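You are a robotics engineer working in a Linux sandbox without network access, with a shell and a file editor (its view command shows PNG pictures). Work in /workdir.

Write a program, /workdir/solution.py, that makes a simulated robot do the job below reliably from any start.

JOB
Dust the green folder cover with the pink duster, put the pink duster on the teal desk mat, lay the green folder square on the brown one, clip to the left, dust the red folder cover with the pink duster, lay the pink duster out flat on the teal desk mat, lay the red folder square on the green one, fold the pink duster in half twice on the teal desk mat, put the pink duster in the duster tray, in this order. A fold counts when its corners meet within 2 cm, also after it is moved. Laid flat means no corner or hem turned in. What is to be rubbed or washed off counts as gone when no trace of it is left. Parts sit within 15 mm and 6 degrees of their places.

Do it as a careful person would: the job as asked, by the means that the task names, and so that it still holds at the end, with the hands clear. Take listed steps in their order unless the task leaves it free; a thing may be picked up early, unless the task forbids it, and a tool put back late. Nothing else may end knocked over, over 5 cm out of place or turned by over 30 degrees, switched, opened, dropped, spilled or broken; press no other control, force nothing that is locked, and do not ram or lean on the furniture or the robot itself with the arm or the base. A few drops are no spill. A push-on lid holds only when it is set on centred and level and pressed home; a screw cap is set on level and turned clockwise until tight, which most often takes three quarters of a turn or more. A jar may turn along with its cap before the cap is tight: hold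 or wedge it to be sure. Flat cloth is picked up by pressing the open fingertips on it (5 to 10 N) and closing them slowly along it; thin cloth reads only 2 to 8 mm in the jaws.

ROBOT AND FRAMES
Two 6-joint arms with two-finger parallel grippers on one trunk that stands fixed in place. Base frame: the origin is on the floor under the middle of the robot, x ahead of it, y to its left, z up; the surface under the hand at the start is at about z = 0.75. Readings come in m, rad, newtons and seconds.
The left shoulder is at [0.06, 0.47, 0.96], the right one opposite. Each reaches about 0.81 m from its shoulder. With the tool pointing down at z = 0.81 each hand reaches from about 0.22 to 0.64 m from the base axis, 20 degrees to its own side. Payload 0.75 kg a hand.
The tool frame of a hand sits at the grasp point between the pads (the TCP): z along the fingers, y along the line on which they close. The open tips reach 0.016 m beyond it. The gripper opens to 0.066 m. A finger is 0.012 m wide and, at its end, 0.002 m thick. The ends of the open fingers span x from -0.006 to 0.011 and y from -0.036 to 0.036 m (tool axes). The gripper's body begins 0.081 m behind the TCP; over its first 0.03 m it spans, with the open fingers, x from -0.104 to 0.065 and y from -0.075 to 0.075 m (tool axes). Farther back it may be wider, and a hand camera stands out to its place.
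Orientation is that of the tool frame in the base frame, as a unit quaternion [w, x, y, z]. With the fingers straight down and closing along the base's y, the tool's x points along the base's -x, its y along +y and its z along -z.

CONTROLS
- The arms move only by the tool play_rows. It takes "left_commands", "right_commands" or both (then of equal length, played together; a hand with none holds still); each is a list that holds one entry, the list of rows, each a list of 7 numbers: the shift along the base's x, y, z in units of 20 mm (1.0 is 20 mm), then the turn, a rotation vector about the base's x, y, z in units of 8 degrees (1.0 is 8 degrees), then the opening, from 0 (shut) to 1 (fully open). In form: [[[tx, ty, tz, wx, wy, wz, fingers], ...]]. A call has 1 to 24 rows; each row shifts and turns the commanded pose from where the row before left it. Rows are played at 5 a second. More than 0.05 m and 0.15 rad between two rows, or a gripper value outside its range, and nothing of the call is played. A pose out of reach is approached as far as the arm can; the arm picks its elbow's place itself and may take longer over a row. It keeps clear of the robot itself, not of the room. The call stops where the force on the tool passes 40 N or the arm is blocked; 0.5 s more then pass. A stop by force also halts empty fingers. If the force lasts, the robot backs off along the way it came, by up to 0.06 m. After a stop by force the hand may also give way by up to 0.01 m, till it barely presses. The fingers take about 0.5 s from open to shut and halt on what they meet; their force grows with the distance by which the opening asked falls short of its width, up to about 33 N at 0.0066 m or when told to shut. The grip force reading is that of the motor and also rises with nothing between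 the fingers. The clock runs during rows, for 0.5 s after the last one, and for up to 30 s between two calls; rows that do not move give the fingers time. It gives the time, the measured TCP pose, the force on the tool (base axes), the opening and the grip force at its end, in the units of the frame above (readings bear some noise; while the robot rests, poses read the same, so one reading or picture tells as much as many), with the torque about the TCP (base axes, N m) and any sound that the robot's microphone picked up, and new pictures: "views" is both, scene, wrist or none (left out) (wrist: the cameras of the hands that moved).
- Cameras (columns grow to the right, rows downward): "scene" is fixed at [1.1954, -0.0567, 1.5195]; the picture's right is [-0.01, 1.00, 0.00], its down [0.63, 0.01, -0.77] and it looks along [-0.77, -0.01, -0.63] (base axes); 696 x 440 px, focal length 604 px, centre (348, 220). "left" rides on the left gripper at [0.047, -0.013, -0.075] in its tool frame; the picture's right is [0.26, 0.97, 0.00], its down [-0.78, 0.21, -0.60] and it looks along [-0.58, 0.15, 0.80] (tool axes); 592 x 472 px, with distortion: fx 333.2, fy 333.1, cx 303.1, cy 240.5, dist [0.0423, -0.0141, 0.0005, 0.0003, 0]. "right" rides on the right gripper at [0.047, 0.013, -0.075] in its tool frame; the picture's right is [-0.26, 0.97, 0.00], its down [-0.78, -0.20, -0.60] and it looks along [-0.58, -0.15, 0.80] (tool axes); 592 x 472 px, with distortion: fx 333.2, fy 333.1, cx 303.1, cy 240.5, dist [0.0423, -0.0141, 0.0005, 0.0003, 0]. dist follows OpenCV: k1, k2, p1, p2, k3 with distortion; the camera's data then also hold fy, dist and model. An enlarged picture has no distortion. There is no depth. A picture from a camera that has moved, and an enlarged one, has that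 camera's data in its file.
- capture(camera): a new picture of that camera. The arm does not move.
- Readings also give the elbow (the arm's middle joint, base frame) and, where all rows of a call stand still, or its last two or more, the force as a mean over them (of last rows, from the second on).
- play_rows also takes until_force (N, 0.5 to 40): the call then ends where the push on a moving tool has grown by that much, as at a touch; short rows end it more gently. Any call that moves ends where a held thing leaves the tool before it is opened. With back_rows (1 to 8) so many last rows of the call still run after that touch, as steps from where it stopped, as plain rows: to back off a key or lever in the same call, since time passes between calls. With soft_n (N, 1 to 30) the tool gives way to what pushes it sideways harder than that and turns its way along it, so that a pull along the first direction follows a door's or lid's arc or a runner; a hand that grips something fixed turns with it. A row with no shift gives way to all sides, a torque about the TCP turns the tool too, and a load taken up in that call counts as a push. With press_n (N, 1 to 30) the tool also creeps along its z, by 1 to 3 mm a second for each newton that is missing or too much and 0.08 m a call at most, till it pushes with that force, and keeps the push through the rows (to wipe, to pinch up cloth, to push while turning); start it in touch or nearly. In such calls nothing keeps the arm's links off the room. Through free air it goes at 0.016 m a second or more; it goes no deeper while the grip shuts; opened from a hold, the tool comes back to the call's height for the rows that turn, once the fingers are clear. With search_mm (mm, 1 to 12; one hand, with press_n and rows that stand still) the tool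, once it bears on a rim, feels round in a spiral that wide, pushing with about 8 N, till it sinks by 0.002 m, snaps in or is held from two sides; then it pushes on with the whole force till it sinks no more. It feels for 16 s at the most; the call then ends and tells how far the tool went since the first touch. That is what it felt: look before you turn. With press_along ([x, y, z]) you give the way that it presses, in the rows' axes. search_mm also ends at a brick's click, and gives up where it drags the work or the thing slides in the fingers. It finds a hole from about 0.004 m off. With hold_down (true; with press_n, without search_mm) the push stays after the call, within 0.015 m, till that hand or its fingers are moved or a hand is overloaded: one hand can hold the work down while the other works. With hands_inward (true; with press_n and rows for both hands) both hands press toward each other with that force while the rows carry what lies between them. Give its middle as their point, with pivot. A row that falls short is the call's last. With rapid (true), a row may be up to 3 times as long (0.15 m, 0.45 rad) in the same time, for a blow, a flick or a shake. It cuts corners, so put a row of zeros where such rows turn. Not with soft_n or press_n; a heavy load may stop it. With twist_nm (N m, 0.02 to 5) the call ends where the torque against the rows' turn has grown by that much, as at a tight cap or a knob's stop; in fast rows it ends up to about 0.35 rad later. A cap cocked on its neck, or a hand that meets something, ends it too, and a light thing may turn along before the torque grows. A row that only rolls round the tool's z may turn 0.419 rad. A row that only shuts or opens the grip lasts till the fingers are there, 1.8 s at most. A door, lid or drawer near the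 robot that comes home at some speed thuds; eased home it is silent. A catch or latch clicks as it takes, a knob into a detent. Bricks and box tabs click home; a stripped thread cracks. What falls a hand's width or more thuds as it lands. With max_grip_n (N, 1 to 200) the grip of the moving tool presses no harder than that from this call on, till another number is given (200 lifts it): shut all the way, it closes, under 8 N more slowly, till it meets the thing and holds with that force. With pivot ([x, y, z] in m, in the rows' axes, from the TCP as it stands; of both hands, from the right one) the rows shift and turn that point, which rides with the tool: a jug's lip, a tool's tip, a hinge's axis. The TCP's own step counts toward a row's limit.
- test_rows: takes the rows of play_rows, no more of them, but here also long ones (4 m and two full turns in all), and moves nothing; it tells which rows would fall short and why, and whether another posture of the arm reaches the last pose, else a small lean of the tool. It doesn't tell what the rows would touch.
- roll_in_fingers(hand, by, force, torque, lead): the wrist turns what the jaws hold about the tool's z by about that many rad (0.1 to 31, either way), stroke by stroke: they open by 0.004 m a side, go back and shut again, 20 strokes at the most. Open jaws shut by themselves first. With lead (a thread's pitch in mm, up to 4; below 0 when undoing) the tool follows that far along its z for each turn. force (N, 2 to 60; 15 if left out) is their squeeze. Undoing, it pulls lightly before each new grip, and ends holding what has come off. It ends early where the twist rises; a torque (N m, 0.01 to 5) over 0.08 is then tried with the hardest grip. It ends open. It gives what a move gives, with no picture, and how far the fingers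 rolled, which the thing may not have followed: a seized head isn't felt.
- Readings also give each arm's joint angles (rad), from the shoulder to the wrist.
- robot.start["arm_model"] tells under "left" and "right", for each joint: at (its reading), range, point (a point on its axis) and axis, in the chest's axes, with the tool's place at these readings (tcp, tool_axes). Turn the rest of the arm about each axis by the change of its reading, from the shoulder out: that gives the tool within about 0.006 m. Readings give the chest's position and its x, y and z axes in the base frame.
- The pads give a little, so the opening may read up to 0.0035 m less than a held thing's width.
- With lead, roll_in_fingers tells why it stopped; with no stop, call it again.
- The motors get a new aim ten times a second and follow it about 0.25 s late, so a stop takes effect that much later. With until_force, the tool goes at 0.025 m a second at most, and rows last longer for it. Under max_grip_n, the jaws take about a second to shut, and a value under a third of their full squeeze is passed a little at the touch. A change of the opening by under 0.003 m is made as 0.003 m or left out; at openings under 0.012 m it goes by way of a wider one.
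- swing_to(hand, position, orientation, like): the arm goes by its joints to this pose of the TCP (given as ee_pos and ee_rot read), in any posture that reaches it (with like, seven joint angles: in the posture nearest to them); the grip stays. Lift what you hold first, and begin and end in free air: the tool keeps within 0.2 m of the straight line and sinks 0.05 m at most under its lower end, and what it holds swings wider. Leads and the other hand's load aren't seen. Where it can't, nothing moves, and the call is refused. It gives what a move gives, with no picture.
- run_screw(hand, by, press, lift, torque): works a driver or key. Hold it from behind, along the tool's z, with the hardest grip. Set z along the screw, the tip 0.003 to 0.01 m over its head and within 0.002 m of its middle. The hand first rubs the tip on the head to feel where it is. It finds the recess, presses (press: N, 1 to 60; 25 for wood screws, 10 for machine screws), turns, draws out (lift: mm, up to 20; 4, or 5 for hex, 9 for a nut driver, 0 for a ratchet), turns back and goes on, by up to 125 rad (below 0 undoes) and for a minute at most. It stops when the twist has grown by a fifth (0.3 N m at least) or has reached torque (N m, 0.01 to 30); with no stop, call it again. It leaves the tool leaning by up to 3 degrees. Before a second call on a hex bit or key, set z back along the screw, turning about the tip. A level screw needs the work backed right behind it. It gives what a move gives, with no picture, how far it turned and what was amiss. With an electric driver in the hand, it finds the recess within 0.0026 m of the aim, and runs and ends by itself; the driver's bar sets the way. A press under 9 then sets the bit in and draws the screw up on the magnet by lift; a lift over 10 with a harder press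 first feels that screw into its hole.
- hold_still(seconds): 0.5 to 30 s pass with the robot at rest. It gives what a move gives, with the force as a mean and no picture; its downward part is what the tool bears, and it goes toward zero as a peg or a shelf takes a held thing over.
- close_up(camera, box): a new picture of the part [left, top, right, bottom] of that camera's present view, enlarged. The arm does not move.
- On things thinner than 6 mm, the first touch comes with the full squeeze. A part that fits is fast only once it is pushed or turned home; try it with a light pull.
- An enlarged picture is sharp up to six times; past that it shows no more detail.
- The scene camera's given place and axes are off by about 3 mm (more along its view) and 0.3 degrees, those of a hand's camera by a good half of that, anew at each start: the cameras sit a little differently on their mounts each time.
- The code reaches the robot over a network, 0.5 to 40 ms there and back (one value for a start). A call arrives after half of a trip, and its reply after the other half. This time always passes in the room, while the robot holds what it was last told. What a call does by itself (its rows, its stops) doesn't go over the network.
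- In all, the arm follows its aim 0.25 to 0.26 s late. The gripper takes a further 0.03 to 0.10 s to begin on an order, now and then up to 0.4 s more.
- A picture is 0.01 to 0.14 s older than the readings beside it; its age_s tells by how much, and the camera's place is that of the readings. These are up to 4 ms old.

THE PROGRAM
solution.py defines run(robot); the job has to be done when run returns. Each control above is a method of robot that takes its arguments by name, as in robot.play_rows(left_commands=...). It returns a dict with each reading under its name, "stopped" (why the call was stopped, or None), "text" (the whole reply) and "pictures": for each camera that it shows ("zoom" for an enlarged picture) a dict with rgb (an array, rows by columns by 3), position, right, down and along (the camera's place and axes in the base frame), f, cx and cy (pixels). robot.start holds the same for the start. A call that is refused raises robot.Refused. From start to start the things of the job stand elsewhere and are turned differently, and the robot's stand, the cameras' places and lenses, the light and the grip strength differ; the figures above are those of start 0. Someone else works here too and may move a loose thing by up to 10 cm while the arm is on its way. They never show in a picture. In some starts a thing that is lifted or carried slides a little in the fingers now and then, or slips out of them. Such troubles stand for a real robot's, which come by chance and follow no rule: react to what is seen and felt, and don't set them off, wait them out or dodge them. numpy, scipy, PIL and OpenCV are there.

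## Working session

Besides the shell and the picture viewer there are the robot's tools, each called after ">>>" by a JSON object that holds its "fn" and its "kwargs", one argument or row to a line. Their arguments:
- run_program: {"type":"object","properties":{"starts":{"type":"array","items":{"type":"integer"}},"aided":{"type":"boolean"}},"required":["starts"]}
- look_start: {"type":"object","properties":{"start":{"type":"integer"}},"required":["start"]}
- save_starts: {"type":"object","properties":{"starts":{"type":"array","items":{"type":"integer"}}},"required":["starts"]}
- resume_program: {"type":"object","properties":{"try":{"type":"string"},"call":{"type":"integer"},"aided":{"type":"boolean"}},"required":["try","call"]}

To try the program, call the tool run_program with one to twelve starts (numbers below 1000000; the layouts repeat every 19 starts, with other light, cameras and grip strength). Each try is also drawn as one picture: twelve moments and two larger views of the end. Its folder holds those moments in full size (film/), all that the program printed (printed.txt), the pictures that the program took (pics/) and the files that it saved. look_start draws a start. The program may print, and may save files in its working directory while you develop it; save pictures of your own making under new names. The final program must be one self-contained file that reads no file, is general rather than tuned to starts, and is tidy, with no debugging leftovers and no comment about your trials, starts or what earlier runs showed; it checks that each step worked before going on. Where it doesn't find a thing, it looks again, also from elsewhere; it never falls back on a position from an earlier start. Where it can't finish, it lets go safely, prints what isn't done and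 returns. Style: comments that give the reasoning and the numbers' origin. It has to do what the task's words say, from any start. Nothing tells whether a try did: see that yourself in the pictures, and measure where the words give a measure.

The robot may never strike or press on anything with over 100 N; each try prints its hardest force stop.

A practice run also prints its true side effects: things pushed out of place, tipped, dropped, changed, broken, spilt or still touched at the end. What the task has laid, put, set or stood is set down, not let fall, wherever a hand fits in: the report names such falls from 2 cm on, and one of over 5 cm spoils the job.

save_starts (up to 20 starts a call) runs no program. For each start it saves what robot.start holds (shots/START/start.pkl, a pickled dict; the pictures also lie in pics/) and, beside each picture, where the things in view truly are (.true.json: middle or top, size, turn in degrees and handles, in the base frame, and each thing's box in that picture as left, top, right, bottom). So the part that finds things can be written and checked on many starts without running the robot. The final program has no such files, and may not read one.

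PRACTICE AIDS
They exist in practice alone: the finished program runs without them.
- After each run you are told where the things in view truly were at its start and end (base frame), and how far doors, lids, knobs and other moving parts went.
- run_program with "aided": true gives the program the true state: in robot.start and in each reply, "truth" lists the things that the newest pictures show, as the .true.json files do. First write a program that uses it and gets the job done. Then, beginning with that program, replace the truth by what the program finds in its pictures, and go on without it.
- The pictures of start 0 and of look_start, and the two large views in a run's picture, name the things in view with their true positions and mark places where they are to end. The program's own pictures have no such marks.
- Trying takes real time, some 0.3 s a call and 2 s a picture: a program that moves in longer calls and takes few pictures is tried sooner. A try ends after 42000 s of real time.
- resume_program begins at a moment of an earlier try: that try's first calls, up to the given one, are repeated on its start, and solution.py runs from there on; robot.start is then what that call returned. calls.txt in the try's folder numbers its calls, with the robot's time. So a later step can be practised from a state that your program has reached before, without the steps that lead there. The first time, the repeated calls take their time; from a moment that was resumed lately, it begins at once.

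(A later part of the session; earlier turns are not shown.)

```bash
cd /workdir && sed -n 1,400p dev/m_job.py
```

```text
# ----------------------------------------------------------------------------- the desk

DUSTER_LENGTH, DUSTER_WIDTH = 0.270, 0.297      # along and across its stripes
SHAPES = {"teal": (MAT_SIZE, MAT_OUTLINE, 0.004), "pale": (TRAY_SIZE, TRAY_OUTLINE, 0.035)}
NAMES = {"teal": "desk mat", "pale": "tray"}
# The cover, which ends 22 mm short of the spine, as 10 by 6 patches of about 35 mm.
PATCHES = np.array([(u, v) for u in np.linspace(-0.164, 0.164, 10) for v in np.linspace(-0.093, 0.0775, 6)])


def level(v):
    return unit(v * vec(1, 1, 0))


def azimuth(v):
    return np.degrees(np.arctan2(v[1], v[0]))


def park(*hands):
    """Take empty hands up and back to their waiting places."""
    for hand in hands:
        hand.go_by(hand.upright)
    paths = [hand.path() for hand in hands]
    for path in paths:
        path.to(at_height(path.tip, max(path.tip[2], 0.90)))
        path.to(vec(np.clip(path.tip[0] - 0.08, 0.24, 0.40), (path.tip[1] + path.hand.park[1]) / 2, 1.0))
        path.to(path.hand.park, path.hand.park_rot, JAW)
    play(*paths)
    for hand in hands:
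        hand.settle()


def locate(view, colour, height, near=None, tilt_doubt=1e-4):
    """Pose of a rigid thing in one picture and the share of its outline that is seen.
    It is sought at the place given, or else all over the desk."""
    size, shape, thickness = SHAPES.get(colour, (FOLDER_SIZE, FOLDER_OUTLINE, FOLDER_THICKNESS))
    image = without_fingers(likeness(view, colour), view.hand)
    if near is None:
        pose, _ = search_pose(view, image, height, size, shape, thickness)
    else:
        pose, _ = fit_pose(view, image, Pose(*near.middle[:2], height, near.yaw), shape, thickness)
    if colour == "pale":
        image, thickness = lit_face(view, image, pose, size), 0.0
    elif colour != "teal":
        # A folder shows the edge of its top, except at the spine, which is coloured down to its foot.
        image, thickness = np.where(spine_zone(view, pose), image, lit_face(view, image, pose, size)), thickness * (shape[1][:, 1:2] > 0.9)
    pose, share = refine_pose(view, image, pose, shape, thickness, tilt_doubt)
    # Beyond the arms' reach there are other things of like colours.
    return pose, share * (pose.middle[0] < 0.70)


class Desk:
    """Finds the things of the job, with the scene camera and from the hands."""

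    def __init__(self, robot, left, right):
        self.robot, self.left, self.right = robot, left, right
        self.gain, self.whole, self.mat = 1.0, View(robot.start["pictures"]["scene"]), None

    def look(self):
        return View(self.robot.capture(camera="scene")["pictures"]["scene"], self.gain)

    def look_at(self, pose, half=0.22):
        box = self.whole.box([pose.at(u, v) for u in (-half, half) for v in (-half, half)])
        return View(self.robot.close_up(camera="scene", box=box)["pictures"]["zoom"], self.gain)

    def from_scene(self, colour, height, near):
        pose, share = (near, 0.0) if near is None else locate(self.look_at(near), colour, height, near)
        if share < 0.75:
            found, _ = locate(self.look(), colour, height)
            pose, share = max(locate(self.look_at(found), colour, height, found), (pose, share), key=lambda entry: entry[1])
        return pose, share

    def from_hand(self, colour, height, near):
        """From this far behind and above, a folder lies clear of the fingers in the hand's picture. The hand's
        turn is some degrees off there, which the mat's outline in the same picture puts right."""
        hand, side = (self.left, 1) if near.middle[1] > 0.05 else (self.right, -1)
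        play(hand.path().to(vec(max(near.middle[0] - 0.22, 0.16), near.middle[1] - side * 0.09, 1.13), pointing(0, 5), JAW), views="wrist")
        view, tcp = hand.view(), hand.tcp
        park(hand)
        if self.mat and colour != "teal":
            rotation, shift, support = fit_camera_to_mat(view, self.mat, tcp, (0.004, 0.06))
            view = view.corrected(rotation, tcp, shift) if support >= 20 else view
        return max((locate(view, colour, height, guess, 0.006) for guess in (near, None)), key=lambda entry: entry[1])

    def find(self, colour, height, near=None):
        """The pose of the thing of that colour whose top is at that height. Where the scene camera does not
        show it well, a free hand looks: first where the thing is expected, then all along the desk."""
        looks = [(self.from_scene, near, 0.6)]
        if not (self.left.holding or self.right.holding):
            places = [near] * (near is not None) + [Pose(0.47, y, height, 0) for y in (0.25, -0.12, -0.5)]
            looks += [(self.from_hand, place, 0.5) for place in places]
        for look, place, enough in looks + [(self.from_scene, near, 0.38)]:
            pose, share = look(colour, height, place)
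            note_find(self, look.__name__, colour, pose, share) #D
            if share > enough:
                return pose
        raise Failed(f"the {NAMES.get(colour, colour + ' folder')} was not found")

    def find_mat(self):
        first = self.mat is None
        self.mat = self.find("teal", MAT_TOP, self.mat)
        if first:
            self.gain = colour_gain(self.look_at(self.mat), self.mat)

    def has_moved(self, colour, pose):
        """Whether a thing, which a hand may now partly hide, has left the pose."""
        now, share = locate(self.look_at(pose), colour, pose.middle[2], pose)
        note("# moved?", colour, mm(now.middle - pose.middle), round(share, 2)) #D
        return share < 0.2 or np.linalg.norm(now.middle - pose.middle) > 0.008

    def follow(self, colour, pose, least=0.012):
        """The pose of a thing that is now partly covered: the one given, unless it is clearly seen
        at least that far from it."""
        if self.has_moved(colour, pose):
            now, share = self.from_scene(colour, pose.middle[2], pose)
            note_find(self, "follow", colour, now, share) #D
            if share > 0.33 and least < np.linalg.norm(now.middle - pose.middle) < 0.13:
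                return now
        return pose

    def protrusion(self, colour, pose):
        """Where a covered folder shows most beyond its outline at that pose: the point of its edge, the
        outward direction and how far. The brown one is judged by its spine alone, as wood is brown too."""
        view = self.look_at(pose)
        image, worst = likeness(view, colour), (pose.middle, pose.left, 0.0)
        stations, normals = silhouette(view, pose, outline(FOLDER_CORNERS, 0.04), 0.0)
        for outward in [pose.left] if colour == "brown" else [pose.left, -pose.left, pose.ahead, -pose.ahead]:
            points = stations[normals @ outward > 0.99]
            offsets, clarities = np.transpose([find_hem(view, image, point, outward, 0.06, FOLDER_THICKNESS) for point in points])
            offsets = offsets * (clarities > 0.35) * (offsets > 0)
            # Weighting by the offsets picks the middle of a shifted side, and the end of a turned one.
            weights = offsets / (offsets.sum() + 1e-9)
            if np.count_nonzero(offsets) > 1 and weights @ offsets > worst[2]:
                worst = weights @ (points + np.outer(offsets, outward)), outward, weights @ offsets
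        return worst

    def greyness(self, colour, cover):
        """For each patch of a cover, its weakest colour channel over its strongest; NaN where it is hidden.
        Dust adds 0.1 to 0.2, and the camera's grain up to 0.01."""
        view = self.look_at(cover)
        keep("cover", view, dict(cover=cover.__dict__)) #D
        spots = Plan(Pose(0, 0, 0, 0), -0.010, 0.0101, -0.010, 0.0101, 0.002).points.reshape(-1, 3)
        points = cover.middle + (np.c_[PATCHES, np.zeros(len(PATCHES))][:, None] + spots) @ cover.axes.T
        colours = np.array([np.median(view.sample(view.rgb[..., channel], points), axis=1) for channel in range(3)])
        seen = np.median(view.sample(likeness(view, colour), points), axis=1) > 0.3
        return np.where(seen, colours.min(0) / (colours.max(0) + 1e-6), np.nan)

    def duster_outline(self):
        """Corners of the duster's silhouette: near left, near right, far right, far left.
        Also the share of the area between them that the cloth fills."""
        mat = self.mat
        view = self.look_at(mat, 0.30)
        image, plan = likeness(view, "pale"), Plan(mat.moved(0, 0, z=CLOTH_TOP - MAT_TOP), -0.3, 0.3, -0.32, 0.32, 0.002)
        labels, count = ndimage.label(ndimage.binary_opening(view.sample(image, plan.points) > 0.5, iterations=2))
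        on_mat = (np.abs(plan.local[..., :2]) < vec(*MAT_SIZE) / 2).all(-1)
        weight = np.bincount(labels.ravel(), (np.nan_to_num(view.sample(likeness(view, "pink"), plan.points)) + on_mat).ravel())
        if not count or weight[1:].max() < 800:
            raise Failed("the duster is not on the mat")
        points = plan.points[labels == 1 + weight[1:].argmax()]
        angle = np.radians((cv2.minAreaRect(np.float32(points[:, :2]))[2] + 45) % 90 - 45)
        ahead, left = turn(Z, angle).T[:2]
        corners = []
        for u, v in ((-1, 1), (-1, -1), (1, -1), (1, 1)):
            rough = points[(points @ (u * ahead + v * left)).argmax()]
            fine = find_corner(view, image, rough, u * ahead, v * left, reach=0.015)
            corners.append(rough if fine is None else fine)
        corners = np.array(corners)
        return corners, len(points) * plan.cell**2 / (cv2.contourArea(np.float32(corners[:, :2])) + 1e-6)

    def strip_corner(self, guess, first, second):
        """A corner of the silhouette of the duster folded once, which is two layers high."""
        view = self.look_at(Pose(*guess, 0), 0.10)
        return find_corner(view, likeness(view, "pale"), at_height(guess, MAT_TOP + 0.012), first, second, 0.011)


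def shortfall(corners):
    """By how much the shortest side or diagonal falls short of that of the duster lying flat."""
    diagonal = np.hypot(DUSTER_LENGTH, DUSTER_WIDTH)
    flat = {(0, 1): DUSTER_WIDTH, (2, 3): DUSTER_WIDTH, (1, 2): DUSTER_LENGTH, (0, 3): DUSTER_LENGTH, (0, 2): diagonal, (1, 3): diagonal}
    return max(length - np.linalg.norm(corners[a] - corners[b]) for (a, b), length in flat.items())


# ----------------------------------------------------------------------------- the duster

INSET = 0.020                   # the corners are held this far in from the side hems
SPAN = DUSTER_WIDTH - 2 * INSET
BITE = 0.023                    # how much of a single hem goes into the jaws
GRIP_FORCE = 28
PRE = -0.011
D2, E2, LEAN2, FOLLOW2, TURN2, PRESS2 = 0.036, 0.065, 16, 1.8, 22, 7
D4, E4, LEAN4, FOLLOW4, PRESS4, DRAG_Z = 0.042, 0.065, 16, 1.4, 6, 0.83
AIM2 = 0.001, 0.006
NUDGE = 0.07, 0.03, 0.010
TURN4 = 16


class Bite:
    """A pinch at an edge of the duster: one finger stands on the mat outside the edge, the other on the
    cloth. Closing turns the edge up between the jaws, which then hold it by its faces."""

    def __init__(self, hand, edge, inward, yaw, depth, gap, lean, roll=0.0):
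        self.hand, self.inward, self.opening, self.landed = hand, inward, depth + gap, None
        half_rise = self.opening / 2 * np.sin(np.radians(lean))
        self.tip = at_height(edge + inward * (depth - self.opening / 2), MAT_TOP + half_rise + 0.001)
        rot = turn(inward, np.radians(roll)) @ pointing(yaw, lean, azimuth(inward))
        # Any further lean that the reach needs is about the closing line, so that both tips stay down.
        self.rot = hand.within_reach(self.tip + 0.02 * Z, rot, rot[:, 1], 0.013)
        if self.rot[2, 2] > -0.68:
            self.rot = hand.within_reach(self.tip, hand.within_reach(self.tip, rot, margin=-0.01), rot[:, 1], 0.01)


def hover(bites, back=0.0):
    paths = [b.hand.path().to(b.tip - back + vec(-0.02, 0, 0.19), b.rot, JAW).to(b.tip - back + 0.11 * Z, b.rot, step=0.025) for b in bites]
    play(*paths, views="wrist")


def pinch(bites, press, follow=0.0):
    """Carry out the bites and lift a little. follow is how far the hand is sent inward as it closes, in half
    openings: a little over 1, as the arm gives, keeps the inner finger still, so that it drags no layer along."""
    play(*[b.hand.path().to(b.tip + 0.05 * Z, b.rot, b.opening, step=0.025) for b in bites])
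    log("low", bites, wrist=True) #D
    steer(*[(b.hand, b.tip + 0.022 * Z, b.rot) for b in bites])
    steer(*[(b.hand, b.tip + 0.003 * Z, b.rot) for b in bites], step=0.008)
    for bite in bites:
        bite.landed = bite.hand.tip
    log("down", bites) #D
    paths = [b.hand.path().to(rows=4).by(b.inward * follow * b.opening / 2, grip=0, rows=4).to(rows=3) for b in bites]
    play(*paths, press_n=press, press_along=[0, 0, -1], max_grip_n=GRIP_FORCE)
    log("shut", bites) #D
    for bite in bites:
        # The push has left the aim about 8 mm under the tips, wherever it was before.
        bite.hand.aim = at_height(bite.hand.aim, bite.hand.tip[2] - 0.008)
    play(*[b.hand.path().to(b.hand.tip + 0.045 * Z + 0.012 * b.inward, step=0.015) for b in bites], views="wrist")
    log("lifted", bites) #D


def let_go(hands, outward, opening):
    """Open so that the inner finger stays put and the turned-up edge falls flat, then rise."""
    for hand in hands:
        hand.holding = False
    play(*[hand.path().by(outward * opening / 2, grip=opening, rows=4).by(0.09 * Z, step=0.025) for hand in hands])


def put_back(bites):
    steer(*[(b.hand, at_height(b.hand.tip - 0.012 * b.inward, b.tip[2] + 0.010), b.rot) for b in bites])
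    let_go([b.hand for b in bites], -bites[0].inward, bites[0].opening)
    park(*[b.hand for b in bites])


class Duster:
    """Everything that is done with the duster."""

    def __init__(self, desk):
        self.desk = desk
        self.left, self.right = self.hands = desk.left, desk.right
        self.held = {}          # for each hand on the hem, its orientation with the hem along y
        self.dusty = {}         # for each cover, its greyness before it was wiped
        self.packet = None      # the corner where the folded duster's hems meet, and the way from there to its fold

    def calibrate(self, hand, new_posture=False):
        """Correct the hand's readings by where its camera sees the mat's outline."""
        doubt = (0.004, 0.06) if new_posture or not hand.calibrated else (0.002, 0.015)
        rotation, shift, support = fit_camera_to_mat(hand.view(), self.desk.mat, hand.tcp, doubt)
        note("# cal", hand.side, support, mm(shift), np.degrees(Rotation.from_matrix(rotation).as_rotvec()).round(1)) #D
        if support >= 25:
            hand.correct(rotation, shift)
            hand.upright = hand.bearings
            if not hand.calibrated:
                hand.calibrated, hand.gain = True, colour_gain(hand.view(), self.desk.mat)

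    def corner_bites(self, corners, depth, lean):
        left = level(corners[0] - corners[1])
        ahead = np.cross(left, Z)
        # With the tips nearer than 0.245 m the hands' bodies would meet; leaning apart gains 3.8 mm a degree.
        roll = np.clip((0.245 + 2 * INSET - np.linalg.norm(corners[0] - corners[1])) / 0.0038, 0, 30)
        return [Bite(hand, corner - side * INSET * left, ahead, azimuth(ahead) - side * 90, depth, 0.009, lean, -side * roll)
                for hand, corner, side in zip(self.hands, corners, (1, -1))]

    def corners_from_hands(self, guesses, reach):
        """The left and right near corners of the cloth on the mat, each as the hand over it sees it."""
        left = level(guesses[0] - guesses[1])
        views = [hand.view() for hand in self.hands]
        return [find_corner(view, likeness(view, "pale"), guess, -np.cross(left, Z), side * left, reach=reach)
                for view, guess, side in zip(views, guesses, (1, -1))]

    def take_near_corners(self):
        """Take the duster by its two near corners, one in each hand. Where it lies folded once, the hands
        lean less, so that the outer fingers pass over the lower layer and take the top one alone."""
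        for attempt in range(6):
            self.desk.find_mat()
            corners, _ = self.desk.duster_outline()
            note_corners("scene", corners, range(4)) #D
            doubled = max(np.linalg.norm(corners[:2] - corners[:1:-1], axis=1)) < 0.7 * DUSTER_LENGTH
            lean = 5 - attempt % 3 * 2 if doubled else 9
            hover(self.corner_bites(corners, BITE, lean))
            if self.desk.has_moved("teal", self.desk.mat) and attempt < 2:
                park(*self.hands)
                continue
            for hand in self.hands:
                self.calibrate(hand)
            seen = self.corners_from_hands(corners, 0.02)
            note_corners("wrist", seen, (0, 1)) #D
            if attempt < 2 and all(corner is None for corner in seen):
                park(*self.hands)
                continue
            near_left, near_right = (old if new is None else new for old, new in zip(corners, seen))
            near_left = near_left + doubled * PRE * level(near_left - near_right)
            bites = self.corner_bites([near_left, near_right], BITE + 0.002 * (attempt % 3), lean)
            pinch(bites, 6 + attempt / 2)
            if all(EMPTY < hand.width < (0.0036 if doubled else JAW) for hand in self.hands):
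                for bite in bites:
                    bite.hand.holding = True
                    self.held[bite.hand] = turn(Z, -np.radians(azimuth(bite.inward))) @ bite.rot
                return
            put_back(bites)
        raise Failed("the duster's corners could not be picked up")

    def hem_ends(self, hem):
        """The hands' places for the held hem to lie taut across that pose."""
        return [(hand, hem.at(0, side * (SPAN / 2 + 0.002), 0.003), hem.axes @ self.held[hand])
                for hand, side in zip(self.hands, (1, -1))]

    def lay_down(self):
        """The free hem lands first; the hands come back and down on an arc that keeps the cloth taut and
        drags it by 2 cm, so that no hem stays turned under."""
        mat = self.desk.mat
        ends, ahead, length = self.hem_ends(Pose(*mat.at(-0.145 + BITE, 0), mat.yaw)), mat.ahead, DUSTER_LENGTH - BITE
        travel(ends, [ahead * (length + 0.032) + Z * (length + 0.05)], 0.04)
        arc = [(1.0, 1.0), (0.46, 0.69), (0.18, 0.37), (0.04, 0.145)]
        travel(ends, [ahead * (length + 0.032) + Z * (length + 0.025)] + [ahead * (out * length + 0.012) + Z * up * length for out, up in arc])
        steer(*[(hand, tip + 0.008 * Z, rot) for hand, tip, rot in ends])
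        let_go(self.hands, -ahead, BITE + 0.009)
        park(*self.hands)

    def lay_by_corner(self, hand):
        """Lay down the duster that hangs from one hand only: drawn along the mat's diagonal, it opens out."""
        mat, side = self.desk.mat, 1 if hand is self.left else -1
        end, rot = mat.at(-0.145 + BITE, side * SPAN / 2), mat.axes @ self.held[hand]
        inward = level(mat.at(DUSTER_LENGTH, -side * DUSTER_WIDTH) - mat.middle)
        travel([(hand, end, rot)], [inward * out + Z * up for out, up in ((0.22, 0.38), (0.22, 0.32), (0.08, 0.20), (0.01, 0.08), (0.0, 0.03))], 0.03)
        steer((hand, end + 0.011 * Z, rot))
        let_go([hand], -mat.ahead, BITE + 0.009)
        park(hand)

    def set_down(self):
        """Lay the duster on the mat, by as many corners as are still in the fingers."""
        for hand in self.hands:
            hand.holding &= hand.width > EMPTY
        holders = [hand for hand in self.hands if hand.holding]
        if holders:
            play(*[hand.path().to(at_height(hand.aim, max(hand.aim[2], 0.95)), step=0.03) for hand in self.hands])
        if len(holders) == 2:
            self.lay_down()
        elif holders:
            park(*[hand for hand in self.hands if not hand.holding])
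            self.lay_by_corner(*holders)

    def lies_flat(self):
        corners, filled = self.desk.duster_outline()
        note_corners(f"laid short={shortfall(corners) * 1000:.0f} filled={filled:.2f}", corners, range(4)) #D
        # The least that can turn in, a corner's tip, shortens a diagonal by 19 mm.
        return shortfall(corners) < 0.014 and filled > 0.95

    def lay_flat(self):
        for _ in range(4):
            if not self.left.holding:
                self.take_near_corners()
            self.lay_down()
            if self.lies_flat():
                return
        raise Failed("the duster does not lie flat")

    # -- dusting

    # The fingertip keeps to this part of a cover, where the folder is supported and cannot tip.
    # The cloth under it cleans about 4 cm to each side, given some 7 cm of rubbing.
    WIPE_LOW, WIPE_HIGH = vec(-0.154, -0.081), vec(0.154, 0.077)

    def whole_cover(self):
        """Strokes over all of a cover: lanes, then round the rim, with a scrub at each corner."""
        (near, right), (far, left) = self.WIPE_LOW, self.WIPE_HIGH
        lanes = [[(near, v), (far, v)][::(-1) ** (i + 1)] for i, v in enumerate(np.linspace(left, right, 7))]
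        rim = [vec(near, right), vec(far, right), vec(far, left), vec(near, left), vec(near, right)]
        return lanes + [self.scrub(corner) for corner in rim]

    def scrub(self, spot):
        """Twice round a small square that holds the spot."""
        middle = np.clip(spot, self.WIPE_LOW + 0.02, self.WIPE_HIGH - 0.02)
        out = 0.02 * np.sign(middle)
        return [middle + out * signs for signs in [(1, 1), (-1, 1), (1, -1)] * 2 + [(1, 1)]]

    def hold_aside(self):
        """Hang the duster over the robot's stand, where it hides nothing from the scene camera."""
        travel([(hand, hand.aim, hand.aim_rot) for hand in self.hands], [0.10 * Z], 0.03)
        travel(self.hem_ends(Pose(0.38, 0, 1.12, 0)), [0 * Z, vec(-0.20, 0, 0.04)], 0.04)

    def rub_along(self, tips, step=MAX_SHIFT):
        """The left hand goes through these places. The right one keeps its corner, so that the duster can be
        spread again, and trails behind it, leaning away, with the hem as slack as its reach allows."""
```

```bash
cd /workdir && sed -n 400,700p dev/m_job.py
```

```text
        spread again, and trails behind it, leaning away, with the hem as slack as its reach allows."""
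        paths = [hand.path() for hand in self.hands]
        for tip in tips:
            home = at_height(SHOULDER[RIGHT] - tip, 0)
            trailing = tip + np.clip(np.linalg.norm(home) - 0.785, 0.212, 0.245) * unit(home) + 0.07 * Z
            trailing[0] = max(trailing[0], 0.24)
            in_step((paths[0], tip, pointing(-90)), (paths[1], trailing, pointing(90, 35, 60)), step=step)
        play(*paths)

    def rub(self, cover, strokes, force, has_moved):
        """Carry out the strokes while the cover stays put; returns those that remain.
        The arm gives 1 mm for each newton, and its true height is some millimetres off, differently from
        place to place. So the push that is read after each stroke corrects the heights around its end.
        The joints' friction holds the hand up while it goes down or outward, and down while it comes back;
        it reads as 3, 1.5 and -4 N."""
        self.rub_along([cover.at(-0.10, 0.03, 0.26), cover.at(-0.10, 0.03, 0.20), cover.at(0, 0.03, 0.06), cover.at(0.03, 0.03, 0.025)], 0.04)
        if has_moved():
            return strokes
        here, corrections = vec(0.05, 0.03), []
        self.rub_along([cover.at(*here, -0.002)], 0.012)
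        touch = np.clip(0.0009 * (self.left.force[2] - 3 - force), -0.006, 0.012)

        def height(spot):
            return touch + np.clip(sum(change * np.exp(-((spot - at)**2).sum() / 0.2**2) for at, change in corrections), -0.009, 0.006)

        for index, stroke in enumerate(strokes):
            for _ in range(3):
                tips = []
                for there in np.array(stroke):
                    way = cover.at(*there) - cover.at(*here)
                    outward = level(cover.at(*here) - SHOULDER[LEFT]) @ way / (np.linalg.norm(way) + 1e-9)
                    tips += [cover.at(*spot, height(spot) - 0.002 * outward) for spot in (here, there)]
                    here = there
                self.rub_along(tips)
                push = self.left.force[2] + 1.25 - 2.75 * outward
                note("# push", index, round(push, 1), round(height(here) * 1000, 1)) #D
                corrections.append((here, np.clip(0.0005 * (push - force), -0.003, 0.003)))
                if push > 1.5:
                    break
            if has_moved():
                return strokes[index:]
        return []

    def wipe(self, colour, cover, strokes, force):
        """Carry out the strokes, wherever the cover is moved to meanwhile; returns where it then lies."""
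        watchful = True
        for _ in range(5):
            strokes = self.rub(cover, strokes, force, lambda: watchful and self.desk.has_moved(colour, cover))
            self.hold_aside()
            was, cover = cover, self.desk.find(colour, cover.middle[2], cover)
            log("wiped", at=cover) #D
            if not strokes:
                return cover
            # A false alarm comes of the arms hiding the cover from the camera, and would come again.
            watchful = np.linalg.norm(cover.middle - was.middle) > 0.005
        raise Failed(f"the {colour} folder does not stay put")

    def dust(self, colour, height):
        """Wipe all of the cover twice with 5 N, a third of what would drag the folder along. A patch is clean
        when it has lost its dust and another wipe takes nothing more off; the others are scrubbed, harder."""
        cover = self.desk.find(colour, height)
        if not self.left.holding:
            self.take_near_corners()
        self.hold_aside()
        cover = self.desk.find(colour, height, cover)
        dusty = self.dusty.setdefault(colour, self.desk.greyness(colour, cover))
        cover = self.wipe(colour, cover, self.whole_cover(), 5)
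        grey, strokes = self.desk.greyness(colour, cover), self.whole_cover()
        for again in range(5):
            cover = self.wipe(colour, cover, strokes, 5 + 0.7 * again)
            before, grey = grey, self.desk.greyness(colour, cover)
            note_dust(dusty, before, grey) #D
            # Under a glint the dust hardly shows; two scrubs that change nothing settle that.
            left_over = (before - grey > 0.015) | (dusty - grey < 0.05) & (again < 2)
            if not left_over.any():
                break
            strokes = [self.scrub(spot) for spot in PATCHES[left_over]]
        if np.mean(dusty - grey < 0.05) > 0.25:
            raise Failed(f"dust is left on the {colour} cover")

    # -- folding

    def first_fold(self):
        """Hang the duster from its near hem, lay its free half down going outward, and come back over it.
        Returns the near corners of the strip."""
        self.take_near_corners()
        # The right hand takes the strip's left end next. The farther left the mat lies,
        # the more that end is shifted and turned toward it.
        mat, length = self.desk.mat, DUSTER_LENGTH - BITE
        far = ramp(mat.middle[1], -0.19, -0.11)
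        hem = Pose(*mat.at(-0.118 + 0.022 * far, np.clip(-0.16 - mat.middle[1], -0.03, 0.03) - 0.012 * far), mat.yaw + np.radians(18) * far)
        ends = self.hem_ends(hem)

        def go(way, step=0.025, **options):
            travel(ends, [hem.ahead * out + Z * up for out, up in way], step, **options)

        travel([(hand, hand.aim, hand.aim_rot) for hand in self.hands], [0.10 * Z], 0.035)
        go([(0.02, length + 0.07), (-0.04, length + 0.06)], 0.035)
        go([(-0.04, length + 0.025), (0, length), (0.54 * length, 0.72 * length), (0.78 * length, 0.44 * length), (0.82 * length, 0.32 * length)])
        go([(0.55 * length, 0.4 * length), (BITE + 0.04, 0.075), (BITE + 0.008, 0.045)], views="wrist")
        guesses = [hem.at(-0.023, side * DUSTER_WIDTH / 2, CLOTH_TOP - MAT_TOP) for side in (1, -1)]
        corners = self.corners_from_hands(guesses, 0.035)
        note_corners("bottom", corners, (3, 2)) #D
        for k, (hand, side) in enumerate(zip(self.hands, (1, -1))):
            if corners[k] is None and corners[1 - k] is not None:
                # A hand that leans for reach may have its corner out of view, but sees the hem farther in.
                view, corner = hand.view(), corners[1 - k] + side * DUSTER_WIDTH * hem.left
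                offset, clarity = find_hem(view, likeness(view, "pale"), corner - side * 0.05 * hem.left, -hem.ahead, 0.025, 0.006)
                corners[k] = corner - hem.ahead * offset * (clarity > 0.35)
                note_corners("derived", corners, (3, 2), False) #D
        if any(corner is None for corner in corners) or abs(np.linalg.norm(corners[0] - corners[1]) - DUSTER_WIDTH) > 0.02:
            raise Failed("the duster's lower half does not lie flat")
        # The top layer comes to lie inside the second fold, which pushes its left end out by 19 mm
        # (pi times the cloth's thickness); so it is laid a little to the right.
        across = level(corners[0] - corners[1])
        middle = (corners[0] + corners[1]) / 2 + np.cross(across, Z) * (BITE - 0.011) + across * PRE
        goals = [(hand, at_height(middle + side * across * SPAN / 2, MAT_TOP + 0.013), rot) for (hand, _, rot), side in zip(ends, (1, -1))]
        steer(*[(hand, tip + 0.012 * Z, rot) for hand, tip, rot in goals])
        steer(*goals, step=0.008)
        log("placed", [Goal(*g[:2]) for g in goals]) #D
        let_go(self.hands, -hem.ahead, BITE + 0.009)
        log("fold1", wrist=self.hands) #D
        park(*self.hands)
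        return corners

    def second_fold(self, corners):
        """Take the strip's left end, both layers, and lay it on the right end; corners are those of the lower layer.
        Returns the place of the four corners and the direction from them to the new fold."""
        hand, across = self.right, level(corners[0] - corners[1])
        ahead = np.cross(across, Z)
        # The scene camera sees the right end some millimetres off, but tells well how far it moves from here on.
        before = self.desk.strip_corner(corners[1] + across * PRE / 2, -ahead, -across)
        note_corners("strip", [before, before], (1, 2)) #D
        if before is None:
            raise Failed("the folded duster is not where it was laid")
        bite = Bite(hand, corners[0] + ahead * E2, -across, azimuth(ahead), D2, 0.006, LEAN2)
        # The strip is dragged left, which straightens it and brings the fold within easy reach of the left hand.
        drag = max(min(-0.175, self.desk.mat.middle[1]) - corners[1][1], 0.03)
        halfway, rot = (turn(ahead, np.radians(LEAN2 + lean)) @ bite.rot for lean in (10, TURN2))
        # The hand's readings are off by up to 6 degrees more or less in the two postures. With cloth in the jaws
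        # its camera sees too little, so it takes its bearings for laying down beforehand.
        over = at_height(corners[1] + across * (drag + 0.027), 0.895)
        play(hand.path().to(over + 0.08 * across + 0.05 * Z, halfway, JAW).to(over, rot, step=0.025), views="wrist")
        self.calibrate(hand, True)
        log("rehearse", wrist=[hand]) #D
        laying = hand.bearings
        hover([bite], 0.04 * X)
        self.calibrate(hand, True)
        view = hand.view()
        offset, clarity = find_hem(view, likeness(view, "pale"), corners[0] + ahead * E2, across, 0.012, 0.006)
        note("# hem", round(offset * 1000, 1), round(clarity, 2)) #D
        log("look2", wrist=[hand]) #D
        bite = Bite(hand, corners[0] + ahead * E2 + across * offset * (clarity > 0.35), -across, azimuth(ahead), D2, 0.006, LEAN2)
        pinch([bite], PRESS2, FOLLOW2)
        # Two layers read 4 to 6.5 mm in the jaws, the top one alone 3.4 mm at most, and a doubled edge 9 mm.
        if not 0.0036 < hand.width < 0.0075:
            put_back([bite])
            raise Failed("the folded duster's end did not come up whole")
        hand.holding = True
        play(hand.path().to(bite.tip + across * (drag - 0.043) + 0.13 * Z, halfway, step=0.025))
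        hand.go_by(laying)
        moved = across * (drag - 0.006)
        after = self.desk.strip_corner(before + moved, -ahead, -across)
        if after is not None:
            # Dragged lengthwise the strip keeps near its line; an edge far off that is the hand's, in front of it.
            off = at_height(after - before - moved, 0)
            moved = moved + off - ahead * (off @ ahead) * (abs(off @ ahead) > 0.018)
        corner = at_height(corners[1] + moved, MAT_TOP + 0.012)
        note_corners("dragged", [corner, corners[1] + across * drag], (2, 2)) #D
        # Let go, the hem that is turned up in the jaws falls outward, to 14 mm less than the bite's depth.
        off = bite.landed - bite.tip
        to_tip = ahead * (E2 + off @ ahead + AIM2[0]) + across * (D2 - off @ across - 0.014 + AIM2[1]) + 0.012 * Z
        # From a little nearer to the robot, the hand's camera sees the corner beside the cloth that hangs from it.
        back = ahead * min(0.02 + 0.06 * rot[:, 2] @ ahead, 0.035)
        travel([(hand, corner + to_tip, rot)], [across * 0.11 + 0.11 * Z, across * 0.02 + 0.07 * Z - back], views="wrist")
        view = hand.view()
        for outward, inset in ((-across, ahead * 0.025), (-ahead, across * 0.014)):
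            offset, clarity = find_hem(view, likeness(view, "pale"), corner + inset, outward, 0.018, 0.011)
            corner = corner + outward * offset * (clarity > 0.35)
            note("# hem2", round(offset * 1000, 1), round(clarity, 2)) #D
        log("over2", wrist=[hand]) #D
        note_corners("target", [corner, corner], (2, 1), False) #D
        end = corner + to_tip
        travel([(hand, end, rot)], [across * 0.022 + 0.036 * Z])
        steer((hand, end + 0.012 * Z, rot))
        steer((hand, end, rot), step=0.008)
        log("placed", [Goal(hand, end)]) #D
        let_go([hand], -across + 0.4 * Z, D2 + 0.012)
        self.even_up(corner, across)
        park(hand)
        log("fold2") #D
        return corner, across

    def look_at_packet(self, corner, across):
        """The outermost corner of the packet's hems as the right hand sees it, or None."""
        hand, ahead = self.right, np.cross(across, Z)
        play(hand.path().to(at_height(corner - 0.02 * ahead + 0.02 * across, 0.87), pointing(azimuth(ahead)), JAW), views="wrist")
        self.calibrate(hand, True)
        view = hand.view()
        seen = find_corner(view, likeness(view, "pale"), at_height(corner - 0.005 * across, MAT_TOP + 0.018), -ahead, -across, 0.0)
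        inspect(self, hand, corner, across, seen) #D
        return seen

    def nudge(self, corner, across, shift):
        """Draw the packet's top along by that much, with both open fingertips resting on it."""
        hand, ahead = self.right, np.cross(across, Z)
        rot = pointing(azimuth(ahead) + 90)
        start = at_height(corner + ahead * NUDGE[0] + across * NUDGE[1] - shift / 2, MAT_TOP + 0.024)
        play(hand.path().to(start + 0.05 * Z, rot, JAW, step=0.035))
        steer((hand, start + 0.012 * Z, rot))
        steer((hand, start - NUDGE[2] * Z, rot), step=0.008)
        end = hand.tip + shift
        for _ in range(2):
            steer((hand, at_height(end, hand.tip[2]), rot), step=0.004)
        log("nudging", [Goal(hand, end)]) #D
        play(hand.path().to(hand.tip + 0.03 * Z, step=0.01).by(0.05 * Z))

    def even_up(self, corner, across):
        self.look_at_packet(corner, across)

    def fold_twice(self):
        if not self.lies_flat():
            self.lay_flat()
        self.packet = self.second_fold(self.first_fold())

    def into_tray(self, near):
        """Take the packet by its fold and draw it over the tray's wall. It stays nearly flat all the way;
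        hung up, its layers would fan out."""
        corner, across = self.packet
        hand, ahead = self.left, np.cross(across, Z)
        tray = self.desk.find("pale", TRAY_TOP, near)
        fold = at_height(corner + ahead * E4 + across * 0.148, 0.768)
        for attempt in range(4):
            bite = Bite(hand, fold, -across, azimuth(ahead), D4, 0.008, LEAN4)
            # A hand that leans forward for reach keeps the fold in view by staying back as much.
            hover([bite], ahead * (0.015 + 0.10 * bite.rot[:, 2] @ ahead))
            self.calibrate(hand, True)
            view = hand.view()
            offset, clarity = find_hem(view, likeness(view, "pale"), fold, across, 0.03, 0.0)
            note("# spine", round(offset * 1000), round(clarity, 2)) #D
            log("spine", wrist=[hand]) #D
            if clarity < 0.35:
                raise Failed("the folded duster is not where it was laid")
            fold = fold + offset * across
            bite = Bite(hand, fold, -across, azimuth(ahead), D4, 0.008, LEAN4)
            pinch([bite], PRESS4, FOLLOW4)
            if hand.width > 0.006:
                break
            put_back([bite])
        else:
            raise Failed("the folded duster could not be picked up")
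        hand.holding = True
        tray = self.desk.follow("pale", tray)
        # The packet goes as straight as the tray's length allows.
        station = np.clip(tray.local(fold)[0], -0.04, 0.04)
        rot = turn(Z, tray.yaw - np.radians(azimuth(ahead))) @ bite.rot
        path = hand.path().to(at_height(hand.tip + 0.02 * across, DRAG_Z + 0.01), step=0.02)
        play(path.to(at_height(tray.at(station, -0.12), DRAG_Z), rot, step=0.025))
        log("wall", at=tray, cloth=True) #D
        note("# tray moved?", self.desk.has_moved("pale", tray)) #D
        # Drawn along the tray's floor with the hand low and leaning, the layers pull straight again.
        rot = turn(tray.ahead, -np.radians(TURN4)) @ rot
        path = hand.path().to(at_height(tray.at(station, -0.05), DRAG_Z - 0.010), step=0.015)
        play(path.to(at_height(tray.at(station, -0.005), 0.795), rot, step=0.012))
        log("in1", at=tray, cloth=True) #D
        for left in (0.015, 0.055):
            steer((hand, at_height(tray.at(station, left), TABLE_TOP + 0.026), rot), step=0.010)
        log("in", at=tray, cloth=True) #D
        let_go([hand], tray.left + 0.5 * Z, 0.030)
        log("let", at=tray, cloth=True, wrist=[hand]) #D
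        park(hand)
        log("end", at=tray, cloth=True) #D


# ----------------------------------------------------------------------------- the folders

SLOPE, CARRY_SLOPE, SKEW = np.radians(35), np.radians(20), np.radians(8)
FOLDER_BITE = 0.045     # a folder's weight prises a weak grip open unless it is some 35 mm deep in the jaws
OVERHANG = 0.062        # a folder is set down this far to the right, which leaves the lower finger 2 cm of room


def tab_grip(folder, share, station=-0.015):
    """Tip, orientation and snug opening of the right hand on a folder's tab. At share 0 the folder lies flat
    and the hand slopes, so that its body clears the desk. Toward share 1 the folder is raised about its
    spine and the hand flattens until the jaws lie along it. The hand is skewed a little for reach."""
    raised, slope = share * CARRY_SLOPE, SLOPE + share * (CARRY_SLOPE - SLOPE)
    spine = folder.at(station, FOLDER_SIZE[1] / 2, -FOLDER_THICKNESS)
    edge = spine + turn(folder.ahead, -raised) @ (Z * FOLDER_THICKNESS / 2 - folder.left * (FOLDER_SIZE[1] + TAB))
    wedge, sloped = FOLDER_BITE * np.tan(slope - raised), turn(folder.ahead, -slope)
    tip = edge + sloped @ (FOLDER_BITE * (folder.left + np.tan(SKEW) * folder.ahead) + Z * wedge / 2)
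    return tip, sloped @ folder.axes @ turn(Z, -SKEW) @ pointing(0, 90, 90), FOLDER_THICKNESS + wedge


def upper_side(rot):
    """The direction from the lower finger to the upper one."""
    return rot[:, 1] * np.sign(rot[2, 1])


def to_right(folder, distance):
    return Pose(*folder.at(0, -distance), folder.yaw)
```

```bash
cd /workdir && sed -n 700,1003p dev/m_job.py
```

```text
def push(hand, point, direction, distance, rot, opening, covered=0.0):
    """Push a folder by that point of its top edge with the fingertips. They first feel how high its top is,
    or that of what covers it, so that they keep to the upper half of its edge and off what lies beneath."""
    top = point + direction * 0.07 + covered * Z
    play(hand.path().to(top + 0.11 * Z, rot, opening).to(top + 0.035 * Z, rot, step=0.025))
    steer((hand, top + 0.016 * Z, rot))
    steer((hand, top + 0.006 * Z, rot), step=0.008)
    feel_down(hand, 0.004, 3, 8)
    point = point + Z * (np.clip(hand.tip[2] - top[2], -0.007, 0.007) - 0.006)
    start = point - direction * 0.030
    play(hand.path().to(top + 0.04 * Z, step=0.025).to(at_height(start, top[2] + 0.034), step=0.025))
    steer((hand, start + 0.014 * Z, rot))
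    steer((hand, start + 0.003 * Z + 0.008 * direction, rot), step=0.008)
    # The finger's side is 7 mm from its middle.
    steer((hand, point - direction * 0.011, rot), step=0.010)
    if distance > 0.012:
        # Most of the way in one go: creeping along, a folder catches on the hinge seam of the one beneath.
        steer((hand, point + direction * (distance - 0.011), rot), step=0.025)
    steer((hand, point + direction * (distance - 0.007), rot), step=0.010)
    play(hand.path().by(-direction * 0.03 + 0.01 * Z, step=0.015).by(0.11 * Z))


class Folders:
    """Takes the folders off the tray and lays them on the stack."""

    def __init__(self, desk):
        self.desk, self.left, self.right = desk, desk.left, desk.right
        self.stack_top = self.tray = self.taken_from = None
        self.sloping = None                         # the right hand's bearings at a folder's tab
        self.slid = {"green": 0.0, "red": 0.0}      # how far each has been pushed out over what it lies on
        self.tray_drawn = self.dropped = False
        self.missed = {"green": 0, "red": 0}        # how often the jaws have not got it whole

    def push_spine(self, colour, folder, distance, hold_tray):
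        """Push the folder to the right; returns where it then lies. The tray is light and goes along with
        the red folder, which lies right on it, unless the right hand's lower fingertip stands against its wall."""
        _, rot, _ = tab_grip(folder, 0)
        pusher = pointing(np.degrees(folder.yaw) - 90)
        paths = [self.left.path().to(folder.at(-0.05, 0.15, 0.20), pusher, JAW)]
        wall = folder.at(-0.04, self.slid[colour] - FOLDER_SIZE[1] / 2 - TAB, -FOLDER_THICKNESS - 0.025)
        block = wall - 0.005 * folder.left + upper_side(rot) * JAW / 2
        if hold_tray:
            self.right.go_by(self.sloping or self.right.upright)
            away = (0.05 + self.slid[colour]) * folder.left
            paths.append(self.right.path().to(block - away - 0.04 * folder.left + 0.10 * Z, rot, JAW).to(block - away + 0.015 * Z, rot, step=0.025))
        play(*paths)
        if self.desk.has_moved(colour, folder):
            raise Failed(f"the {colour} folder was moved")
        if hold_tray:
            steer((self.right, block - 0.025 * folder.left + 0.003 * Z, rot))
            steer((self.right, block, rot), step=0.008)
        push(self.left, folder.at(0, FOLDER_SIZE[1] / 2), -folder.left, distance, pusher, JAW)
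        log("slid", at=folder) #D
        if hold_tray:
            play(self.right.path().by(-0.08 * folder.left + 0.008 * Z, step=0.015))
        park(self.left, self.right)
        return self.desk.find(colour, folder.middle[2], to_right(folder, distance))

    def slide_out(self, colour, folder):
        """Slide the folder until a finger fits under its tab and the right hand reaches there; returns where it
        then lies. At first the green one overhangs the red one by 28 mm, and the red one lies flush with the tray."""
        goal = min((0.046 if colour == "red" else 0.032) + 0.006 * self.missed[colour], 0.058)
        for farther in np.arange(0, 0.051, 0.002):
            if self.right.reaches(*tab_grip(to_right(folder, goal - self.slid[colour] + farther), 0)[:2]):
                break
        if colour == "green":
            # Its middle stays 3 cm inside the red one, so that it cannot tip.
            goal = min(goal + farther, 0.068)
        elif farther > 0.007 and not self.tray_drawn:
            # Pushed out farther, the red one would ride up the finger at the tray; so the tray first goes along.
            folder, self.tray_drawn = self.push_spine(colour, folder, farther, False), True
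        short = 0.0
        for _ in range(3):
            distance = goal - self.slid[colour]
            if distance < 0.007:
                break
            was, folder = folder, self.push_spine(colour, folder, distance + short, colour == "red")
            gained = np.clip(-was.local(folder.middle)[1], 0, distance + 0.03)
            self.slid[colour] += gained
            short = np.clip(short + distance - gained, 0, 0.010)
        return folder

    def take_bearings(self, colour, folder, doubt, reach):
        """Correct the right hand's readings by where its camera sees the folder.
        Sloping, the hand is up to 3 cm from where it would be by its upright bearings."""
        hand = self.right
        rotation, shift, support = fit_camera_to_folder(hand.view(), colour, folder, hand.tcp, doubt, reach)
        note("# bearings", support, mm(shift), np.degrees(Rotation.from_matrix(rotation).as_rotvec()).round(1)) #D
        keep("V1" if reach > 40 else "V2", hand.view(), dict(folder=folder.__dict__, colour=colour)) #D
        if support >= 80:
            hand.correct(rotation, shift)
            self.sloping = hand.bearings

    def pick(self, colour, folder):
        """Take the folder by its tab, deeper after each miss, and lift it."""
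        hand, aim = self.right, to_right(folder, -0.003 * self.missed[colour])
        tip, rot, snug = tab_grip(aim, 0)
        back = -rot[:, 2]
        hand.go_by(self.sloping or hand.upright)
        play(hand.path().to(tip + 0.11 * back + 0.07 * Z, rot, snug + 0.015), views="wrist")
        if self.desk.has_moved(colour, folder):
            raise Failed(f"the {colour} folder was moved")
        self.take_bearings(colour, folder, (0.012, 0.06), 70)
        play(hand.path().to(tip + 0.11 * back, rot, step=0.025), views="wrist")
        self.take_bearings(colour, folder, (0.004, 0.015), 16)
        steer((hand, tip + 0.065 * back, rot), step=0.015)
        steer((hand, tip + 0.02 * back, rot), step=0.012)
        steer((hand, tip, rot), step=0.010)
        log("tab", at=folder) #D
        path, lag = hand.path().to(grip=snug, rows=2), np.clip(hand.aim - hand.tip, -0.012, 0.012)
        for share in np.linspace(0, 1, 8)[1:]:
            tip, rot, snug = tab_grip(aim, share)
            path.to(tip + lag + 0.010 * Z, rot, snug - 0.004, step=0.015)
        self.taken_from = folder
        play(path.to(grip=0).to(rows=3), max_grip_n=200)
        log("raised", at=folder) #D
        if not 0.009 < hand.width < 0.020:
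            self.missed[colour] += 1
            raise Failed(f"the {colour} folder is not in the jaws")
        hand.holding = True
        play(hand.path().by(0.055 * Z - 0.015 * folder.left, step=0.02))

    def carry_over(self, place):
        tip, rot, _ = tab_grip(place, 1)
        play(self.right.path().to(at_height(tip, max(self.right.aim[2], tip[2] + 0.08)), rot, step=0.03))
        log("carried", at=place) #D

    def put(self, place):
        """Set the spine down first, then lower the tab, which ends overhanging, with the lower finger free.
        In this posture the hand may truly be 25 mm lower than it reads. So the jaws open wide enough for
        the lower finger to meet the desk before the upper one levers the folder up, and go down in steps."""
        hand = self.right
        tip, rot, _ = tab_grip(place, 1)
        steer((hand, tip + 0.04 * Z, rot), step=0.015)
        lag = np.clip(hand.aim - hand.tip, -0.012, 0.012)
        play(hand.path().to(tip + lag + 0.004 * Z, rot, step=0.008))
        hand.holding, self.taken_from = False, None
        path = hand.path()
        for share in np.linspace(1, 0, 8)[1:]:
            tip, rot, snug = tab_grip(place, share)
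            more = 0.014 * (1 - share)
            path.to(tip + lag + upper_side(rot) * more / 2 + 0.010 * Z, rot, snug + 0.006 + more, step=0.012)
        play(path)
        feel_down(hand, 0.006, 6, 6.5)
        log("lowered", at=place) #D
        path = hand.path().to(at_height(hand.aim, hand.tip[2] + 0.007), rows=2)
        play(path.by(-0.07 * place.left, step=0.012).by(0.10 * Z - 0.015 * place.left))
        park(hand)

    def put_back(self):
        """Lay the folder in the jaws down where it was taken from."""
        place = self.taken_from
        self.carry_over(place)
        self.put(place)

    def square(self, colour, onto):
        """Push the folder by its edges until it lies square on the top of the stack."""
        under = self.stack_top
        place = under.moved(0, 0, z=FOLDER_THICKNESS)
        folder = self.desk.find(colour, place.middle[2], to_right(place, OVERHANG))
        extra = {}      # for each way of pushing, by how much it has fallen short
        for attempt in range(14):
            log("square", at=place) #D
            ahead, left, _ = folder.local(place.middle)
            point, outward, dragged = self.desk.protrusion(onto, under)
            note("# protrudes", round(dragged * 1000), outward.round()) #D
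            if dragged > 0.010 and attempt < 9:
                # It has taken the lower one along, which is pushed back.
                rot = pointing(np.degrees(under.yaw) + 90 * (abs(outward @ under.left) > 0.5))
                push(self.right, point, -outward, dragged, rot, 0.03, FOLDER_THICKNESS)
                folder = folder.moved(*(-outward * dragged)[:2])
                if outward @ under.left > 0.5 and left + dragged > 0.012:
                    # It has caught on the lower one's hinge seam, and needs a run-up to get over that.
                    push(self.right, folder.at(0, FOLDER_SIZE[1] / 2), -folder.left, 0.025, rot, JAW)
                    folder = to_right(folder, 0.025)
                park(self.right)
                folder = self.desk.find(colour, place.middle[2], folder)
                continue
            twist = place.yaw - folder.yaw
            if np.hypot(ahead, left) > 0.13:
                raise Failed(f"the {colour} folder is not on the stack")
            # Well inside the 15 mm and 6 degrees allowed, which leaves room for the camera's error.
            slack = 1.0 if attempt < 4 else 1.6
            if np.hypot(ahead, left) < 0.006 * slack and abs(twist) < np.radians(2.4) * slack:
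                return folder
            if abs(ahead) > abs(left) + 0.12 * abs(twist):
                way, direction = ("ahead", np.sign(ahead)), np.sign(ahead) * folder.ahead
                point, distance = folder.middle - direction * FOLDER_SIZE[0] / 2, abs(ahead)
                rot, opening = pointing(np.degrees(folder.yaw)), JAW
            else:
                # A push off the middle turns the folder; 0.027 m2 is its gyration about the pushed edge.
                # The step at the tab's end is avoided.
                station = np.clip(0.027 * twist / (left or 1e-6), -0.14, 0.14)
                station = max(station, 0.016) if station > -0.004 else min(station, -0.024)
                distance = left + station * twist
                way, direction = ("left", np.sign(distance)), np.sign(distance) * folder.left
                tab = TAB if station < 0 < distance else 0.0
                point, distance = folder.at(station, 0) - direction * (FOLDER_SIZE[1] / 2 + tab), abs(distance)
                rot, opening = pointing(np.degrees(folder.yaw) + 90), 0.0
            push(self.right, point, direction, max(distance + extra.get(way, 0), 0.001), rot, opening)
            park(self.right)
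            pushed, folder = folder.local(point), self.desk.find(colour, place.middle[2], folder.moved(*(direction * distance)[:2]))
            extra[way] = extra.get(way, 0) + np.clip(distance - (folder.at(*pushed) - point) @ direction, -0.005, 0.005)
        raise Failed(f"the {colour} folder does not lie square")

    def stack(self, colour, height, onto, onto_height):
        """Lay the folder on the top of the stack. Called again, it goes on from where the folder then is."""
        if self.stack_top is None:
            self.stack_top = self.desk.find(onto, onto_height, self.desk.mat.moved(0, -0.335))
        folder = self.desk.find(colour, height)
        if np.linalg.norm((folder.middle - self.stack_top.middle)[:2]) > 0.15:
            if self.tray is None:
                self.tray = to_right(folder, -0.012)
            # Only on the tray is there room for a finger beneath it.
            if self.dropped and folder.middle[1] < self.tray.middle[1] - 0.15:
                raise Failed(f"the {colour} folder has fallen where it cannot be picked up")
            folder = self.slide_out(colour, folder)
            self.stack_top = self.desk.find(onto, onto_height, self.stack_top)
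            self.pick(colour, folder)
            self.carry_over(self.beside_stack())
            # The carried folder hides and shades much of the stack, so only a large move is believed.
            self.stack_top = self.desk.follow(onto, self.stack_top, 0.025)
            self.put(self.beside_stack())
        # The bottom of the stack may stay where it is now; a folder that has shifted on it is pushed back.
        self.stack_top = self.desk.follow(onto, self.stack_top, 0.008 if onto == "brown" else 0.030)
        self.stack_top = self.square(colour, onto)

    def replace_tray(self):
        """If the tray has gone along with the red folder, draw it back by its left wall."""
        for _ in range(3):
            tray = self.desk.find("pale", TRAY_TOP, self.tray)
            off = tray.local(self.tray.middle)[1]
            log("tray", at=tray) #D
            if off < 0.025:
                return
            push(self.left, tray.at(0, TRAY_SIZE[1] / 2 - 0.004), tray.left, min(off, 0.06), pointing(np.degrees(tray.yaw) - 90), JAW)
            park(self.left)

    def beside_stack(self):
        return to_right(self.stack_top.moved(0, 0, z=FOLDER_THICKNESS), OVERHANG)


# ----------------------------------------------------------------------------- the job

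# The tops of the folders: brown on another one, red on the tray, and green on red.
BROWN_TOP, RED_TOP, GREEN_TOP = TABLE_TOP + 2 * FOLDER_THICKNESS, TRAY_TOP + FOLDER_THICKNESS, TRAY_TOP + 2 * FOLDER_THICKNESS


def let_go_safely(duster, folders):
    """After a step has gone wrong: set down what is held and take the hands clear."""
    if folders.taken_from is not None and duster.right.holding:
        if duster.right.width > 0.009:
            folders.put_back()
        else:
            folders.dropped = True
    folders.taken_from = None
    duster.set_down()
    for hand in duster.hands:
        # A sloping hand may have a finger under a folder, so it draws back before it rises.
        sloping = hand.rot[2, 2] > -0.65
        path = hand.path().to(hand.tip + 0.006 * Z, grip=max(hand.grip, 0.05 if sloping else 0.03), rows=3)
        play(path.by(-0.07 * level(hand.rot[:, 2]) if sloping else 0.05 * Z, step=0.015))
    park(*duster.hands)


def run(robot):
    desk = Desk(robot, Hand(robot, LEFT), Hand(robot, RIGHT))
    duster, folders = Duster(desk), Folders(desk)
    G["job"] = duster #D
    steps = {
        "clear the view": lambda: park(*duster.hands),
        "find the desk mat": desk.find_mat,
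        "dust the green cover": lambda: duster.dust("green", GREEN_TOP),
        "put the duster on the mat": duster.lay_flat,
        "lay the green folder on the brown one": lambda: folders.stack("green", GREEN_TOP, "brown", BROWN_TOP),
        "dust the red cover": lambda: duster.dust("red", RED_TOP),
        "lay the duster out flat": duster.lay_flat,
        "lay the red folder on the green one": lambda: folders.stack("red", RED_TOP, "green", BROWN_TOP + FOLDER_THICKNESS),
        "put the tray back in its place": folders.replace_tray,
        "fold the duster twice": duster.fold_twice,
        "put the duster in the tray": lambda: duster.into_tray(folders.tray),
    }
    steps = choose(steps, duster, folders) #D
    for index, (name, step) in enumerate(steps.items()):
        for _ in range(3):
            note("###", name) #D
            try:
                step()
                break
            except (Failed, robot.Refused) as trouble:
                note(traceback.format_exc()) #D
                print(f"Could not {name}: {trouble}")
            for _ in range(3):
                try:
                    let_go_safely(duster, folders)
                    break
                except (Failed, robot.Refused) as trouble:
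                    print(f"While taking the hands clear: {trouble}")
        else:
            print("Not done: " + "; ".join(list(steps)[index:]) + ".")
            return
    print("Done.")
```

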